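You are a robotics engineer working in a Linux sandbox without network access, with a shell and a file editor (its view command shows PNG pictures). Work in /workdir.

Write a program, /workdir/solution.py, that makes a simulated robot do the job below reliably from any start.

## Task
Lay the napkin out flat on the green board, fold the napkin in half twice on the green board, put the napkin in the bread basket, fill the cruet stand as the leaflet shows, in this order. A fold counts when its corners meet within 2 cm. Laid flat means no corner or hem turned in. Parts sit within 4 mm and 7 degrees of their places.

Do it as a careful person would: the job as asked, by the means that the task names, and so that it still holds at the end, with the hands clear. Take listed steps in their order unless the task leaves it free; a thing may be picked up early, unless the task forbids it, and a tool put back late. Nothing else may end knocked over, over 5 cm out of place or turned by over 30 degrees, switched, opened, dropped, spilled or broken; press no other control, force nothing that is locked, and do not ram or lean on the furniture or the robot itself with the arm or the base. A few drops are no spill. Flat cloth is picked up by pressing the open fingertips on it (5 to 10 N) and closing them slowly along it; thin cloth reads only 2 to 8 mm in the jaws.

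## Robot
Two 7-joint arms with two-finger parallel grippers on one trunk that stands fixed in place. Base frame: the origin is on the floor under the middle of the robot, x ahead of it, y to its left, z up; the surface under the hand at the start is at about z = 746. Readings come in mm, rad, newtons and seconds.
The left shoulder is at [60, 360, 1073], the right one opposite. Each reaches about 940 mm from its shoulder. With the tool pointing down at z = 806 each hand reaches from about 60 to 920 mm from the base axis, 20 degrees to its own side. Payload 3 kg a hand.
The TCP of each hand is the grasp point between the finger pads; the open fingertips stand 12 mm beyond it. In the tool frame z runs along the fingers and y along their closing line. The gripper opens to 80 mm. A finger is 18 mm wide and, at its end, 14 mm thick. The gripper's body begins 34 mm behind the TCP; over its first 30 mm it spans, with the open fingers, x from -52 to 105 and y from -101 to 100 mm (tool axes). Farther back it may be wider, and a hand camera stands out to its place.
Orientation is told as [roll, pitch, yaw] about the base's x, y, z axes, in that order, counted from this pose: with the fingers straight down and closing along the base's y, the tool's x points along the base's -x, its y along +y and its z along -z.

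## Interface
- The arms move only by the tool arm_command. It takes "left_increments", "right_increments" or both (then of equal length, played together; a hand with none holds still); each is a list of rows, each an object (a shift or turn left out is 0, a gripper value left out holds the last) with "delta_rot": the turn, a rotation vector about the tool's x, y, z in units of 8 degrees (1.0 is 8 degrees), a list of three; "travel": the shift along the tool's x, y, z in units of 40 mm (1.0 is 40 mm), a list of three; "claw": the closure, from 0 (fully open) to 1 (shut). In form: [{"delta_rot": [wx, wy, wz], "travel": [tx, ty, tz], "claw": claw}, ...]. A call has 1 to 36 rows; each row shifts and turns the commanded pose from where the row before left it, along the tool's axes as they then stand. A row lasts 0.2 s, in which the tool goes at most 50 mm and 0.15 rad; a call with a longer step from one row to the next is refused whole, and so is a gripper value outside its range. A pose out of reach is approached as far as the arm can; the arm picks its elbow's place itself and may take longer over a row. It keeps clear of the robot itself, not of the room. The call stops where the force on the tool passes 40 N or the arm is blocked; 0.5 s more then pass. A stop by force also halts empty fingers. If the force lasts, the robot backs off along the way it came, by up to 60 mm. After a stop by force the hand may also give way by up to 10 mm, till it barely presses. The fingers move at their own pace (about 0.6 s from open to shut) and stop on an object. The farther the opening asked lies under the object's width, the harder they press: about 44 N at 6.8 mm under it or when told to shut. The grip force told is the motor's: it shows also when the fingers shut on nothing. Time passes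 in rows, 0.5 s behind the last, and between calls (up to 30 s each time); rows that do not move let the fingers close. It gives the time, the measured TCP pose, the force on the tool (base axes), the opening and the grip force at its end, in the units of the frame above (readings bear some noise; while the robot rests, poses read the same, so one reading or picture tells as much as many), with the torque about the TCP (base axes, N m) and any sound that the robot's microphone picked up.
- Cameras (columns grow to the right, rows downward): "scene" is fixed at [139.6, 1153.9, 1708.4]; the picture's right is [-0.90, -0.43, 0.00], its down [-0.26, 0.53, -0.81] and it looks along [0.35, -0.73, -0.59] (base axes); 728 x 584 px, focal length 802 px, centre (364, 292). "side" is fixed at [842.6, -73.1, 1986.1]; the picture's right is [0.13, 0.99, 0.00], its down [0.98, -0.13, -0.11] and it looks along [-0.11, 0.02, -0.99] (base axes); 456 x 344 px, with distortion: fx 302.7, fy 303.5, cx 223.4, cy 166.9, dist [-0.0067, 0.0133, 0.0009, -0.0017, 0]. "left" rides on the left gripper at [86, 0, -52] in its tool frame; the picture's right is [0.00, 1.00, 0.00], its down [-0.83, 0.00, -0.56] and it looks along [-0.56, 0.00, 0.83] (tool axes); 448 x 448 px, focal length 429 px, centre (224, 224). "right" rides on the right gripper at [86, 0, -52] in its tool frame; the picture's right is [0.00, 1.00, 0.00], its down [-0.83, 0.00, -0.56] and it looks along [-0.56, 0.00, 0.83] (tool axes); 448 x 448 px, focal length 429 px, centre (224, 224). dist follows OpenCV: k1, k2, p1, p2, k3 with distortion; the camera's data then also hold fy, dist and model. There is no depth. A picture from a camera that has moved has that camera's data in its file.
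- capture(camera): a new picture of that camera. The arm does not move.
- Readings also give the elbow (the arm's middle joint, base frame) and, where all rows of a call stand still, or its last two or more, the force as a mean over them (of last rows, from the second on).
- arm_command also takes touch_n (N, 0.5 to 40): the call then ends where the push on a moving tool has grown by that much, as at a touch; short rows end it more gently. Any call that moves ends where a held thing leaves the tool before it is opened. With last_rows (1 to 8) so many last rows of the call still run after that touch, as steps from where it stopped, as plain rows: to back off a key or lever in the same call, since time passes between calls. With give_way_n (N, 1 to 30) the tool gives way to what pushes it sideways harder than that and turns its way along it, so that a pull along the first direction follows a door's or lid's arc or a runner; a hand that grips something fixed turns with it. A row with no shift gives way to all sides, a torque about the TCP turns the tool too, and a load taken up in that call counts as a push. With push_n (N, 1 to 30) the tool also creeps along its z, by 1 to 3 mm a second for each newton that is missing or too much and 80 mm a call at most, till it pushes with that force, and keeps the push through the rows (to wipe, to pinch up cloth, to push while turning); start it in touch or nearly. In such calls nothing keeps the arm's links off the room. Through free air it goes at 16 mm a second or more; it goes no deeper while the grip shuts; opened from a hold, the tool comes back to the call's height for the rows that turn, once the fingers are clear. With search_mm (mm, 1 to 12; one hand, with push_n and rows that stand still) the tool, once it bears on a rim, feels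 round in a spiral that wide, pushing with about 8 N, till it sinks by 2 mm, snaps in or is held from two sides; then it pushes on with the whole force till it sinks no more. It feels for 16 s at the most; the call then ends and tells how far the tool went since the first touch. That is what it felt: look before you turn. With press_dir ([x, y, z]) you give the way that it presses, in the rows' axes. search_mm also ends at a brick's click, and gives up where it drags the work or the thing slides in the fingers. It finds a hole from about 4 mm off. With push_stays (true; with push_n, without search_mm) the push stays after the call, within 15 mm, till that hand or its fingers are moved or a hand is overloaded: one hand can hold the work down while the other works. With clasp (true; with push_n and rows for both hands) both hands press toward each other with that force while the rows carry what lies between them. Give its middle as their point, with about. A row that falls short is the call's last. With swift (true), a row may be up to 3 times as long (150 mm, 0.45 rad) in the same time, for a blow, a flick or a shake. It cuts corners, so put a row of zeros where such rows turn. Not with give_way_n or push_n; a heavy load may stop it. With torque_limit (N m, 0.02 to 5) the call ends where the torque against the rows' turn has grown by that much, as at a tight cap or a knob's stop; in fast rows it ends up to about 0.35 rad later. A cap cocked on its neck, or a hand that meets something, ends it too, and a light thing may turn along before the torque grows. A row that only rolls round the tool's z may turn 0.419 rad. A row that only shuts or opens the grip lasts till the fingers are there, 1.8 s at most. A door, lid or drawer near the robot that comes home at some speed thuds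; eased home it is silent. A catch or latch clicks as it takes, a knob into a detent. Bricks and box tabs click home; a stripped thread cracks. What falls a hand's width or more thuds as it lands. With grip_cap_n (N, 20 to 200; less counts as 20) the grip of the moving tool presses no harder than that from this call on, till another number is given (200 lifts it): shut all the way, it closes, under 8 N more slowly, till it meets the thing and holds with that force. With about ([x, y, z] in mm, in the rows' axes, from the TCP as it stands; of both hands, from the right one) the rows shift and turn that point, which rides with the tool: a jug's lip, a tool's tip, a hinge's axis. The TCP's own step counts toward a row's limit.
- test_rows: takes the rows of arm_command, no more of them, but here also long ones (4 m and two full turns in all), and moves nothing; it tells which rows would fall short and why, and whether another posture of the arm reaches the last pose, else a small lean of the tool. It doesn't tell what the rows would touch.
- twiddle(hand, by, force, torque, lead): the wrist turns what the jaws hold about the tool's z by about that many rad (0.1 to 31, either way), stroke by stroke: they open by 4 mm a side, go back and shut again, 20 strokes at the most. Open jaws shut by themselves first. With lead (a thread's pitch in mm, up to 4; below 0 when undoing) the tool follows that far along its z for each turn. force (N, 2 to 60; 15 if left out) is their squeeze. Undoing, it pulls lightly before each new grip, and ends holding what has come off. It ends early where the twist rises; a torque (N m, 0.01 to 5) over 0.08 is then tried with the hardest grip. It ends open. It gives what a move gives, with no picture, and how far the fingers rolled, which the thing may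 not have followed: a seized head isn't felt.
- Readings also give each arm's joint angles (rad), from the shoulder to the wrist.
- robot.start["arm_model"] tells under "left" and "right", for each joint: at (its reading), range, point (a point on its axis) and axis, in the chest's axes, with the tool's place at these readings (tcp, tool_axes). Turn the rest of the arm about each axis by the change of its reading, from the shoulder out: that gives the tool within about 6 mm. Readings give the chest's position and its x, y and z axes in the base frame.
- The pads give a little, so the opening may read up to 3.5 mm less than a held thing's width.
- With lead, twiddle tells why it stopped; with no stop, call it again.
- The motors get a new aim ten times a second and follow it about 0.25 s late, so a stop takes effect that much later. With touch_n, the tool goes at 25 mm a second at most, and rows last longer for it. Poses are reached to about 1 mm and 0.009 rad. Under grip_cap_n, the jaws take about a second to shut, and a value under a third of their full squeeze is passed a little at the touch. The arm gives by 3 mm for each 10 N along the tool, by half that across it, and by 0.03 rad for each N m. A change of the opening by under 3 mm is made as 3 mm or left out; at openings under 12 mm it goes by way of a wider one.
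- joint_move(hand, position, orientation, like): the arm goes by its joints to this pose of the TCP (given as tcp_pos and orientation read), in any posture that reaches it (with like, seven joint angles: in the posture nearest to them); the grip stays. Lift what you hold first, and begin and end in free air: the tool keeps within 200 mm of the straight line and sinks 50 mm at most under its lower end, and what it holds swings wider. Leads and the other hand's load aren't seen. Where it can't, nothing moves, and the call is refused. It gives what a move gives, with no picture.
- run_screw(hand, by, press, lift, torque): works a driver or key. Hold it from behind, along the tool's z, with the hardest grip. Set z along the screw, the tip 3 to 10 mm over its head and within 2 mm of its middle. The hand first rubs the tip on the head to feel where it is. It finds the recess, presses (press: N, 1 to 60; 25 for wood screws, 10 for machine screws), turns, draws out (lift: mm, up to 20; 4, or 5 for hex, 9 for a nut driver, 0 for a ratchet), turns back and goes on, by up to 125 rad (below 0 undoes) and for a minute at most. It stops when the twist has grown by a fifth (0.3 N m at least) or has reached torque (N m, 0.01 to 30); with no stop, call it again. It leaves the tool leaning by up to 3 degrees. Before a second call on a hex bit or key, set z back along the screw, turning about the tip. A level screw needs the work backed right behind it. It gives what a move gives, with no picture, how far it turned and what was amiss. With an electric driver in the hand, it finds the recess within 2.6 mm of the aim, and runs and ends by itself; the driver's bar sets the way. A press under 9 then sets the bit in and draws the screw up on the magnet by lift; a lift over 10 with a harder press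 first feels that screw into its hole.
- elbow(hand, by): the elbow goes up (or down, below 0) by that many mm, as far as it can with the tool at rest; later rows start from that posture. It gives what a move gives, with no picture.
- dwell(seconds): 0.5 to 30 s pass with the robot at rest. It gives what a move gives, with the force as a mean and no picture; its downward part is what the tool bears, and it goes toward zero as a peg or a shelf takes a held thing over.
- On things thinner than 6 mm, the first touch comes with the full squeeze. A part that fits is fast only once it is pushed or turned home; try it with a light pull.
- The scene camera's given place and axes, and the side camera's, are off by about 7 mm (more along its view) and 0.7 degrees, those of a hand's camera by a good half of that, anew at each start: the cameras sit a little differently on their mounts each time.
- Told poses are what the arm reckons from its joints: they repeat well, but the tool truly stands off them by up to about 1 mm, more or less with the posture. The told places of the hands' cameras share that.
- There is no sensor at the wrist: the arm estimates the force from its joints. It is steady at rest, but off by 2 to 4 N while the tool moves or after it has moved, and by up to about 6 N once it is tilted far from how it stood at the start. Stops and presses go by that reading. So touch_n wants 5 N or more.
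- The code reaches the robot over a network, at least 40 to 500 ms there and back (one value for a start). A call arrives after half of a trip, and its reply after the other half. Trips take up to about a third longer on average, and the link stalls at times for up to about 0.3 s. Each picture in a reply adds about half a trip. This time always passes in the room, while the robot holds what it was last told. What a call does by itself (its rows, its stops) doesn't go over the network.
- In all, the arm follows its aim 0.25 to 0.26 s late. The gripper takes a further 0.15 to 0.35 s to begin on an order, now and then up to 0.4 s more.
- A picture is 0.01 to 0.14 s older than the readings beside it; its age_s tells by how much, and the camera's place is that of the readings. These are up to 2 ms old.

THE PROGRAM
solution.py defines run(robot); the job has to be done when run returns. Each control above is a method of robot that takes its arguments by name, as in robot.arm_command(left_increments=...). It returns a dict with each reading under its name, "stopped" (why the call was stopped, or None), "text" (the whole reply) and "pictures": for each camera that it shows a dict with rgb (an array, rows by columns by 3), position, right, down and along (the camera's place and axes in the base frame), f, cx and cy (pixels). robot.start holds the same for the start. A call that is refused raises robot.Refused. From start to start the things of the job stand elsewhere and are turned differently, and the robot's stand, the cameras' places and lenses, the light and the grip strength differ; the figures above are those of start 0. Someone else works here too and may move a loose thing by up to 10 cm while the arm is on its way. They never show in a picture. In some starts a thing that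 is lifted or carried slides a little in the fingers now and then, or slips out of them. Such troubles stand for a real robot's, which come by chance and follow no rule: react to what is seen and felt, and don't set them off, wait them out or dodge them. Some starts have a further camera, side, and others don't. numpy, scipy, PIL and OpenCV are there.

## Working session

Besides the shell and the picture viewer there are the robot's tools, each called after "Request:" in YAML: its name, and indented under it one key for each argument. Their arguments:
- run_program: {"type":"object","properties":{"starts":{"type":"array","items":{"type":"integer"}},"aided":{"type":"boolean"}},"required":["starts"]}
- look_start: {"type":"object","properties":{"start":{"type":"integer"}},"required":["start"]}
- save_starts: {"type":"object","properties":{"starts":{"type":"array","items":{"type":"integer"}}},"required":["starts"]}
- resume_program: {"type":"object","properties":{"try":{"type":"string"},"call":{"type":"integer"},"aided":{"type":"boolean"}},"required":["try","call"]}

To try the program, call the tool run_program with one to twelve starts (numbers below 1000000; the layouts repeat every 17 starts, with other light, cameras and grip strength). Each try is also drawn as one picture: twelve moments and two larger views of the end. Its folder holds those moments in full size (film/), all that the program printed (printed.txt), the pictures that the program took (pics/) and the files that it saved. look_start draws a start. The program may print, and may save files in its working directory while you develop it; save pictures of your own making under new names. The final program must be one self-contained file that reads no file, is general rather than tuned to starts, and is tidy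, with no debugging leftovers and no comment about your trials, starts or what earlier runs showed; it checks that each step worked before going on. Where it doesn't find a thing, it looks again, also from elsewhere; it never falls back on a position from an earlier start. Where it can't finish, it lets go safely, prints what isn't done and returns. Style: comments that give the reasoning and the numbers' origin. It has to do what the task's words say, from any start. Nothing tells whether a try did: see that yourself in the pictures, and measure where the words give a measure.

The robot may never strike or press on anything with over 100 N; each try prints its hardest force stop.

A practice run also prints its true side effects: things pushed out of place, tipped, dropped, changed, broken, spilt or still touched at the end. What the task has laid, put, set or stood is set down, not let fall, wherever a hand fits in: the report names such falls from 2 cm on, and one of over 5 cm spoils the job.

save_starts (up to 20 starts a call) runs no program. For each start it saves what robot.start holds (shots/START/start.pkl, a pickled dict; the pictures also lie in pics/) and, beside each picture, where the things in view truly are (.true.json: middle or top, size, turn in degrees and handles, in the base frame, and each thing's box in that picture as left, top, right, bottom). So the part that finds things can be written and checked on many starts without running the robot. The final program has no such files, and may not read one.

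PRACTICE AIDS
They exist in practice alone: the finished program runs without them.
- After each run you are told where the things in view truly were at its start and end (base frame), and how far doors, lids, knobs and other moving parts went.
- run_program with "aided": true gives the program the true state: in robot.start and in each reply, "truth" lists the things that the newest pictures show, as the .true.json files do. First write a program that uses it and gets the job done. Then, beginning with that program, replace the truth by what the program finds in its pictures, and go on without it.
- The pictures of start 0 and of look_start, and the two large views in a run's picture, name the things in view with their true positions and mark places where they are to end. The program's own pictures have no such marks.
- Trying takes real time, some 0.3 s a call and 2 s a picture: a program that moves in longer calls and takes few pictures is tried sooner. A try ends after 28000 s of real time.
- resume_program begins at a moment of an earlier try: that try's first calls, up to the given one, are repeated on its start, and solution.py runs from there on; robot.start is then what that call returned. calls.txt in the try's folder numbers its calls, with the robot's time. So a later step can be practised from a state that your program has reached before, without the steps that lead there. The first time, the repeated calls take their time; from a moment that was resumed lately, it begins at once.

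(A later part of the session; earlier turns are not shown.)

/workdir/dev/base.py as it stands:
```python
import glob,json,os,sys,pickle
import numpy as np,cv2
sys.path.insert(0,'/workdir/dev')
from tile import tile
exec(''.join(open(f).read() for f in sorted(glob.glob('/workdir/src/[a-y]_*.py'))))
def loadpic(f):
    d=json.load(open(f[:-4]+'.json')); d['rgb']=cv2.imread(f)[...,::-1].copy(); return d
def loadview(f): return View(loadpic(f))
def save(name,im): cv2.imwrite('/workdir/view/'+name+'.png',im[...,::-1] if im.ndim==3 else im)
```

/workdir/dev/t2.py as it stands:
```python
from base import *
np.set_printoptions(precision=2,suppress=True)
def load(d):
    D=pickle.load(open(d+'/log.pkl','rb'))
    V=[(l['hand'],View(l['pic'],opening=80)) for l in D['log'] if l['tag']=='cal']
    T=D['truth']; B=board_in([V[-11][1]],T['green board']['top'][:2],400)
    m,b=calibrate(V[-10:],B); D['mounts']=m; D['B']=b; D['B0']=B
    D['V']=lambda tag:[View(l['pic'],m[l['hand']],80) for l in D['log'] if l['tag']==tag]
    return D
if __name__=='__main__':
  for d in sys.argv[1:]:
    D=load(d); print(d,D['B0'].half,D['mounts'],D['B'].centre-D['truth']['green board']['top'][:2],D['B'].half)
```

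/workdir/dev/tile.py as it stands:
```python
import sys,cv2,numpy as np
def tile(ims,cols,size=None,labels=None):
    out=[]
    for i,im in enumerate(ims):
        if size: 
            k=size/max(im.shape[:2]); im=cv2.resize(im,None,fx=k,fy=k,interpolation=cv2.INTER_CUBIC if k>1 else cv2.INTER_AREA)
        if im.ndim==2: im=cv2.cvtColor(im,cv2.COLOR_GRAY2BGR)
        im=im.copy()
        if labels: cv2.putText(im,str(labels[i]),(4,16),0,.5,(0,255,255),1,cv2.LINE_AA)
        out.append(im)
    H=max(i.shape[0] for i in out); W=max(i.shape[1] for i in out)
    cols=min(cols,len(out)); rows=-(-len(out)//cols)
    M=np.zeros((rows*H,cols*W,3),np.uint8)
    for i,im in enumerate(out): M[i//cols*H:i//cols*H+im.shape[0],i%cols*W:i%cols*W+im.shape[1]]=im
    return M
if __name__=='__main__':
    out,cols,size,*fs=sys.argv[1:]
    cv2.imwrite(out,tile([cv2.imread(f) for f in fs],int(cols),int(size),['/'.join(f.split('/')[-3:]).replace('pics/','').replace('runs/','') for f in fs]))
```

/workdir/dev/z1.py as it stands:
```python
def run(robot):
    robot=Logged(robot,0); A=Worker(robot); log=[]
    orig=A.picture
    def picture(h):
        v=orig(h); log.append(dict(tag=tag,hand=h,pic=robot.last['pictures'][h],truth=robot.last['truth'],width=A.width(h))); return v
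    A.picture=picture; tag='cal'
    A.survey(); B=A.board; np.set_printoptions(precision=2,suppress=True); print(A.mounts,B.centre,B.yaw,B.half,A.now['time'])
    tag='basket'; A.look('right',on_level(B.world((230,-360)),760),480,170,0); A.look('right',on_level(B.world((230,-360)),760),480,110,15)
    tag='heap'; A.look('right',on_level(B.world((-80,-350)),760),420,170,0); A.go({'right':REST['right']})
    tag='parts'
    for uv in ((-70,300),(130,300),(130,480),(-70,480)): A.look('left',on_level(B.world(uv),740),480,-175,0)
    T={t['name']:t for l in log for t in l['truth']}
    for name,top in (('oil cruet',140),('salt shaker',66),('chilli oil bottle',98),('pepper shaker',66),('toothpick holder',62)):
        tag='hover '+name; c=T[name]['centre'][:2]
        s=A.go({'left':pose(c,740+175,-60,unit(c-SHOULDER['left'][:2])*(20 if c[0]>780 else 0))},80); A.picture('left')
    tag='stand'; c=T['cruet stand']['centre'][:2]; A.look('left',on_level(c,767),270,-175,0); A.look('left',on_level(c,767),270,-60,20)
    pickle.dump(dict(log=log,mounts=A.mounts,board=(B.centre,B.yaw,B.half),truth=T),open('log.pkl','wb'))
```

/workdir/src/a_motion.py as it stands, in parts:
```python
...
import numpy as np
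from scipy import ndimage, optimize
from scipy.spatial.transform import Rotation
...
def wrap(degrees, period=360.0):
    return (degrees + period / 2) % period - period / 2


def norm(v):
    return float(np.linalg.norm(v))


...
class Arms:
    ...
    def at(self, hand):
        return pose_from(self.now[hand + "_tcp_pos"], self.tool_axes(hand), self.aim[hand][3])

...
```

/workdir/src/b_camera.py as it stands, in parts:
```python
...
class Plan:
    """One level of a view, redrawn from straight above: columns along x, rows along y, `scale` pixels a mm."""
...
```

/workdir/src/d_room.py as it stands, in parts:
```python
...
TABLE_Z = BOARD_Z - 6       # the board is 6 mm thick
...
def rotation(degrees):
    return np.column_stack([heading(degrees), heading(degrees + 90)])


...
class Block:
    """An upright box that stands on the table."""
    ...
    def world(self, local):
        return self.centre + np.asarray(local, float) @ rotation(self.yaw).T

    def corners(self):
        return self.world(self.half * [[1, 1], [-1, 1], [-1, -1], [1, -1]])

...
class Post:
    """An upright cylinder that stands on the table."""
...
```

```bash
cd /workdir; cat > src/i_parts.py <<'EOF'


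# ----------------------------------------------------------------------------- seeing the cruet set

class Part:
    """A part of the cruet set. Sizes in mm, heights from its foot, all measured in side views."""

    def __init__(self, name, hole, ring, rims, outline, grip, hues=None):
        self.name = name
        self.hole = np.array(hole, float)   # its place in the stand, as the leaflet and the coloured rings show
        self.ring = ring                    # inner and outer radius of that ring
        self.rims = rims                    # (height, radius) of the circles that show as edges from above
        self.outline = outline              # (top, radius) of the cylinders that enclose it
        self.grip = grip                    # (height, radius) where the pads hold it
        self.hues = hues                    # degrees; none for the white and the black shaker
        self.height, self.radius = outline[-1][0], outline[0][1]

    def posts(self, xy, foot=TABLE_Z):
        return [Post(xy, radius, foot + top) for top, radius in self.outline]


BOTTLE = ([(2, 21), (40, 21), (77, 21), (121, 10.3)], [(84, 21), (93, 17), (122, 12), (140, 3)], (117, 10.3))
SHAKER = ([(2, 16), (30, 16), (62, 16.5), (66, 10)], [(66, 16.5)], (57, 16.5))
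PARTS = [
    Part("chilli oil", (0, 36), (13.6, 17), [(2, 13), (35, 13), (68, 13), (97, 8.2)], [(76, 13), (98, 9)], (91, 8.2), (8, 24)),
    Part("oil", (-55.5, 30), (21.6, 24.8), *BOTTLE, (52, 85)),
    Part("vinegar", (55.5, 30), (21.6, 24.8), *BOTTLE, (-14, 7)),
    Part("toothpicks", (0, -31.5), (16.6, 20), [(2, 16), (25, 16), (49, 16)], [(50, 16), (62, 10)], (43, 16), (21, 38)),
    Part("salt", (-53.5, -31.5), (16.6, 20), *SHAKER),
    Part("pepper", (53.5, -31.5), (16.6, 20), *SHAKER),
]
PLATE_Z = TABLE_Z + 27      # the stand's upper plate


def edge_field(plan):
    """Edges as complex numbers at twice their direction, scaled by the contrast round about."""
    light = np.log(np.maximum(plan.rgb, 0) + 20)
    across, down = (ndimage.gaussian_filter(light, (0.8, 0.8, 0), order=o) for o in ((0, 1, 0), (1, 0, 0)))
    contrast = ndimage.gaussian_filter((across ** 2 + down ** 2).sum(-1), 2.5) + 6e-4
    return ((across + 1j * down) ** 2).sum(-1) / contrast * plan.seen


def circle_response(plan, field, radius):
    """How well a circle of that radius round each point of the plan runs along edges."""
    reach = math.ceil(radius * plan.scale) + 2
    offset = np.arange(-reach, reach + 1) + 1j * np.arange(-reach, reach + 1)[:, None]
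    band = np.exp(-(np.abs(offset) - radius * plan.scale) ** 2)
    return signal.fftconvolve(field, band * np.exp(-2j * np.angle(offset)) / band.sum(), "same").real


def coloured_like(part, plan):
    hue, saturation, value = np.moveaxis(cv2.cvtColor(np.clip(cv2.blur(plan.rgb, (3, 3)), 0, 255), cv2.COLOR_RGB2HSV), -1, 0)
    if part.hues:
        return (saturation > 0.45) & (value > 25) & (np.abs(wrap(hue - np.mean(part.hues))) < np.ptp(part.hues) / 2)
    table = np.median(np.asarray(plan.view.rgb).max(-1))
    return value < 0.55 * table if part.name == "pepper" else (value > 0.6 * table) & (saturation < 0.25)


def part_evidence(part, views, centre, half, scale=1.0, foot=TABLE_Z):
    """Maps of how well the part's rims and its colour are seen for each place where it might stand."""
    edges = colour = weight = 0.0
    for view in views:
        plans = [Plan(view, centre, half, foot + height, scale) for height, _ in part.rims]
        seen = np.all([plan.seen for plan in plans], 0)
        rims = np.mean([circle_response(plan, edge_field(plan), r) for plan, (_, r) in zip(plans, part.rims)], 0)
        # The lower body shows past the cap, more of it the more aslant it is seen.
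        size = 2 * round(0.7 * part.radius * scale) + 1
        body = np.mean([cv2.blur(coloured_like(part, plan).astype(np.float32), (size, size)) for plan in plans[:2]], 0)
        edges, colour, weight = edges + rims * seen, colour + body * seen, weight + seen
    return plans[0].xy, edges / np.maximum(weight, 1), colour / np.maximum(weight, 1), weight


def peak(xy, score):
    """The place of a map's highest value, between its pixels, and that value."""
    best = np.unravel_index(np.argmax(score), score.shape)
    near = (score > 0.9 * score[best]) & (np.linalg.norm(xy - xy[best], axis=-1) < 3)
    weights = np.where(near, score - 0.9 * score[best], 0) + 1e-12 * near
    return (np.tensordot(weights, xy, 2) / weights.sum() if near.any() else xy[best]), float(score[best])


def find_stand(views, centre, half, yaws, scale=1.0):
    """The stand's place and turn at which its six rings lie best on edges, and how well they do (about 1)."""
    rings, weight = {part.ring: 0.0 for part in PARTS}, 0.0
    for view in views:
        plan = Plan(view, centre, half, PLATE_Z, scale)
        field = edge_field(plan)
        for ring in rings:
            rings[ring] = rings[ring] + np.mean([circle_response(plan, field, radius) for radius in ring], 0)
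        weight = weight + plan.seen
    rings = {ring: (total / np.maximum(weight, 1)).astype(np.float32) for ring, total in rings.items()}

    def fit(xy, yaw):
        return np.mean([plan.at(rings[part.ring], xy + rotation(yaw) @ part.hole) for part in PARTS], 0)

    grid = plan.xy[::round(2 * scale), ::round(2 * scale)].reshape(-1, 2)
    grid = grid[np.linalg.norm(grid - centre, axis=-1) < half - 70]
    scores = np.array([fit(grid, yaw) for yaw in yaws])
    turn, spot = np.unravel_index(np.argmax(scores), scores.shape)
    first = np.r_[grid[spot], yaws[turn]]
    best = optimize.minimize(lambda x: -fit(x[None, :2], x[2])[0], first, method="Nelder-Mead",
                             options={"initial_simplex": first + np.vstack([np.zeros(3), np.eye(3)]), "xatol": 0.02})
    return Block(best.x[:2], best.x[2], (88, 60), PLATE_Z), -best.fun
EOF
sed -i 's/from scipy import ndimage, optimize/from scipy import ndimage, optimize, signal/' src/a_motion.py
cat > dev/t4.py <<'EOF'
from t2 import *
import time
NAMES={'chilli oil':'chilli oil bottle','oil':'oil cruet','vinegar':'vinegar cruet','toothpicks':'toothpick holder','salt':'salt shaker','pepper':'pepper shaker'}
for d in sys.argv[1:]:
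    D=load(d); T=D['truth']; B=D['B']; V=D['V']('parts'); c=B.world((20,400)); t=time.time(); print(d)
    st,sc=find_stand(V,c,340,np.arange(0,360,3)); print(' stand',st.centre-T['cruet stand']['centre'][:2],round(wrap(st.yaw-T['cruet stand']['yaw']),1),round(sc,2),end=' | ')
    for v in D['V']('stand'):
        s2,sc=find_stand([v],st.centre,100,st.yaw+np.arange(-6,7,2),2); print(s2.centre-T['cruet stand']['centre'][:2],round(wrap(s2.yaw-T['cruet stand']['yaw']),1),round(sc,2),end=' | ')
    print(round(time.time()-t,1))
    for p in PARTS:
        tr=np.array(T[NAMES[p.name]]['centre'][:2])
        xy,e,col,w=part_evidence(p,V,c,300); s=e*(0.3+col)*np.minimum(w,2.5)**.5
        q,val=peak(xy,s); i=np.unravel_index(np.argmax(s),s.shape); other=np.where(np.linalg.norm(xy-tr,axis=-1)>10,s,0); j=np.unravel_index(np.argmax(other),s.shape)
        print('  %-10s'%p.name,q-tr,'s%.2f e%.2f c%.2f w%d'%(val,e[i],col[i],w[i]),' second s%.2f e%.2f c%.2f w%d'%(other.max(),e[j],col[j],w[j]),xy[j].round(),end=' ')
        H=D['V']('hover '+NAMES[p.name])
        if H:
            xy,e,col,w=part_evidence(p,H,tr,40,2); q,val=peak(xy,e); i=np.unravel_index(np.argmax(e),e.shape); print('hover',q-tr,'e%.2f c%.2f'%(val,col[i]),end='')
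        print()
    print(round(time.time()-t,1))
EOF
cd dev; python3 t4.py ../runs/058_start25 ../runs/059_start{19,21,30,33}
```

```text
../runs/058_start25
 stand [-1.67  0.19] -0.2 1.34 | [-1.13 -0.25] -0.2 1.75 | [-1.58  0.24] -0.2 1.67 | 2.3
  chilli oil [-1.07 -0.07] s0.98 e0.96 c0.72 w1  second s0.31 e0.34 c0.28 w4 [815. 321.] hover [-0.83 -0.41] e0.81 c1.00
  oil        [-1.03 -0.36] s0.95 e1.04 c0.62 w1  second s0.36 e0.85 c0.00 w2 [581. 325.] hover [-0.97 -0.5 ] e1.00 c0.72
  vinegar    [-1.37  0.14] s1.01 e0.85 c0.54 w2  second s0.32 e1.08 c0.00 w1 [842. 242.] 
  toothpicks [-1.37  0.14] s1.59 e0.81 c0.94 w4  second s0.80 e0.69 c0.86 w1 [953. 173.] hover [-1.73 -0.5 ] e0.75 c0.96
  salt       [-0.98 -0.55] s1.21 e0.67 c0.84 w3  second s0.96 e0.62 c0.69 w3 [739. 281.] hover [-0.73 -0.74] e0.82 c0.93
  pepper     [110.67 158.8 ] s0.50 e0.47 c0.37 w4  second s0.50 e0.47 c0.37 w4 [814. 326.] hover [-1.   -0.96] e0.68 c0.01
11.2
../runs/059_start19
 stand [-0.96  1.11] -0.7 1.07 | [-0.07  0.92] -0.8 1.46 | [-0.88  1.07] -0.6 1.38 | 2.9
  chilli oil [-0.76  0.84] s1.46 e0.90 c0.85 w2  second s0.35 e0.46 c0.24 w2 [804. 336.] hover [-0.8   0.41] e0.74 c1.00
  oil        [-0.46  1.32] s0.99 e0.69 c0.61 w4  second s0.35 e0.46 c0.45 w1 [937. 204.] hover [0.18 0.5 ] e0.71 c0.76
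  vinegar    [-0.68  0.87] s0.70 e0.88 c0.49 w1  second s0.33 e0.69 c0.00 w4 [605. 318.] 
  toothpicks [-0.86  1.03] s1.28 e0.64 c0.97 w3  second s0.79 e0.68 c0.86 w1 [900. 154.] hover [-1.   0.5] e0.61 c0.99
  salt       [-1.05  0.88] s0.78 e0.58 c0.64 w2  second s0.61 e0.51 c0.46 w4 [740. 391.] hover [-0.4   0.35] e0.77 c0.70
  pepper     [340.56 155.88] s0.45 e0.53 c0.29 w2  second s0.45 e0.53 c0.29 w2 [806. 333.] hover [-0.25 -0.16] e0.56 c0.02
12.1
../runs/059_start21
 stand [-1.12 -0.22] 0.1 1.08 | [-1.12 -2.72] -0.0 1.75 | [-0.62 -1.22] -0.0 1.65 | 2.4
  chilli oil [-1.22 -1.28] s1.60 e0.84 c0.91 w3  second s0.32 e0.34 c0.30 w3 [669. 271.] hover [-0.07 -2.07] e0.87 c1.00
  oil        [-1.  -0.3] s0.89 e0.72 c0.57 w2  second s0.36 e0.85 c0.00 w2 [618. 451.] hover [ 0.71 -1.  ] e0.77 c0.88
  vinegar    [-1.33  0.77] s0.82 e0.85 c0.38 w2  second s0.31 e1.02 c0.01 w1 [661. 220.] 
  toothpicks [-0.21 -0.38] s1.42 e0.71 c0.97 w3  second s0.49 e0.82 c0.08 w4 [597. 273.] hover [ 0.5  -2.01] e0.63 c0.96
  salt       [-0.72 -0.67] s0.86 e0.59 c0.73 w2  second s0.70 e0.54 c0.62 w2 [422. 242.] hover [-0.16 -1.44] e0.78 c0.76
  pepper     [104.44 370.82] s0.42 e0.32 c1.00 w1  second s0.42 e0.32 c1.00 w1 [528. 614.] hover [ 0.04 -2.25] e0.61 c0.20
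11.2
../runs/059_start30
 stand [1.21 0.29] -0.6 1.25 | [ 1.16 -0.47] -0.3 1.76 | [0.31 0.31] -0.2 1.62 | 2.6
  chilli oil [0.66 0.29] s1.55 e0.97 c0.84 w2  second s0.36 e0.40 c0.27 w4 [714. 444.] hover [0.2  0.09] e0.87 c1.00
  oil        [0.48 0.29] s1.02 e0.73 c0.69 w2  second s0.50 e1.06 c0.00 w3 [551. 388.] hover [0.5 0.3] e0.90 c0.90
  vinegar    [ 1.21 -0.71] s1.22 e1.06 c0.43 w3  second s0.31 e0.73 c0.00 w2 [442. 412.] 
  toothpicks [ 0.77 -0.2 ] s0.77 e0.63 c0.93 w1  second s0.73 e0.62 c0.88 w1 [866. 340.] hover [0.5  0.28] e0.67 c0.94
  salt       [216.51  61.53] s0.74 e0.72 c0.42 w2  second s0.74 e0.72 c0.42 w2 [694. 380.] hover [ 1.   -0.17] e0.74 c0.65
  pepper     [148.01 -22.29] s0.50 e0.46 c0.39 w4  second s0.50 e0.46 c0.39 w4 [713. 447.] hover [ 1.   -0.71] e0.64 c0.02
11.9
../runs/059_start33
 stand [-0.4   1.16] -0.1 1.38 | [-0.13  1.4 ] -0.6 1.86 | [-1.46  1.43] -0.3 1.79 | 2.4
  chilli oil [-0.22  0.99] s1.39 e0.81 c0.92 w2  second s0.36 e0.44 c0.27 w2 [805. 452.] hover [-0.41  0.2 ] e0.86 c1.00
  oil        [0.48 0.95] s1.08 e0.86 c0.49 w4  second s0.32 e1.07 c0.00 w1 [518. 325.] hover [-0.    0.35] e0.99 c0.71
  vinegar    [0.18 0.42] s0.88 e1.07 c0.52 w1  second s0.41 e0.86 c0.00 w4 [616. 488.] 
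  toothpicks [0.48 0.42] s1.23 e0.99 c0.94 w1  second s0.60 e0.51 c0.86 w1 [918. 242.] hover [-0.83 -0.5 ] e0.74 c0.92
  salt       [0.03 0.76] s1.06 e0.60 c0.81 w3  second s0.75 e0.49 c0.66 w4 [724. 477.] hover [-0.3   0.04] e0.75 c0.88
  pepper     [ 167.23 -144.16] s0.51 e0.44 c0.43 w3  second s0.51 e0.44 c0.43 w3 [809. 458.] hover [-0.57 -0.42] e0.67 c0.12
11.2
```

```bash
cd /workdir/dev; cat > t5.py <<'EOF'
from base import *
TT=[]
for s in range(17):
    T={}
    for f in glob.glob(f'/workdir/shots/{s}/pics/*.true.json'):
        for t in json.load(open(f))['things']: T.setdefault(t['name'],t) if 'top' not in t else T.__setitem__(t['name'],t)
    TT.append(T)
if __name__=='__main__':
  for s,T in enumerate(TT):
    b=np.array(T['green board']['top'][:2]); L=T.get('cruet stand leaflet'); S=T['cruet stand']; st=Block(S['centre'][:2],S['yaw'],(88,60),767)
    P=np.array([t['centre'][:2] for n,t in T.items() if any(k in n for k in ('shaker','holder','bottle',' cruet'))])-b
    hs=st.world([p.hole for p in PARTS])-b
    print(s,len(P),'parts u',P[:,0].min(),P[:,0].max(),'v',P[:,1].max(),'stand umax %.0f hole %.0f'%((st.corners()-b)[:,0].max(),hs[:,0].max()),'v %.0f'%(st.centre-b)[1],L and ((L['centre'][:2]-b).tolist(),L['yaw'],L['size'],L['tilt']))
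EOF
python3 t5.py
```

```text
0 6 parts u -169.0 86.0 v 512.0 stand umax 183 hole 143 v 442 ([320.0, 335.0], -84.0, [420.0, 193.0, 265.0], 0)
1 6 parts u -181.0 32.0 v 490.0 stand umax 204 hole 168 v 339 ([345.0, 282.0], -89.0, [420.0, 193.0, 265.0], 0)
2 6 parts u -180.0 30.0 v 527.0 stand umax 190 hole 160 v 394 ([328.0, 318.0], -90.0, [420.0, 193.0, 265.0], 0)
3 6 parts u -110.0 97.0 v 492.0 stand umax 215 hole 180 v 349 None
4 6 parts u -121.0 75.0 v 510.0 stand umax 145 hole 121 v 333 ([320.0, 200.0], -87.0, [420.0, 193.0, 265.0], 0)
5 6 parts u -197.0 126.0 v 517.0 stand umax 199 hole 168 v 347 None
6 6 parts u -126.0 -12.0 v 471.0 stand umax 190 hole 153 v 354 None
7 6 parts u -156.0 156.0 v 417.0 stand umax 187 hole 147 v 402 None
8 6 parts u -132.0 127.0 v 502.0 stand umax 210 hole 169 v 352 ([337.0, 332.0], -94.0, [420.0, 193.0, 265.0], 0)
9 6 parts u -139.0 26.0 v 556.0 stand umax 131 hole 100 v 330 ([339.0, 218.0], -91.0, [420.0, 193.0, 265.0], 0)
10 6 parts u -183.0 -1.0 v 497.0 stand umax 191 hole 153 v 316 ([312.0, 263.0], -88.0, [420.0, 193.0, 265.0], 0)
11 6 parts u -192.0 107.0 v 479.0 stand umax 201 hole 166 v 414 ([339.0, 305.0], -88.0, [420.0, 193.0, 265.0], 0)
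12 6 parts u -153.0 59.0 v 493.0 stand umax 187 hole 156 v 321 ([316.0, 373.0], -91.0, [420.0, 193.0, 265.0], 0)
13 6 parts u -205.0 180.0 v 464.0 stand umax 207 hole 167 v 322 ([340.0, 355.0], -90.0, [420.0, 193.0, 265.0], 0)
14 6 parts u -137.0 48.0 v 493.0 stand umax 227 hole 197 v 348 ([352.0, 285.0], -90.0, [420.0, 193.0, 265.0], 0)
15 6 parts u -183.0 2.0 v 479.0 stand umax 191 hole 157 v 339 ([306.0, 231.0], -89.0, [420.0, 193.0, 265.0], 0)
16 6 parts u -204.0 -3.0 v 511.0 stand umax 223 hole 182 v 351 None
```

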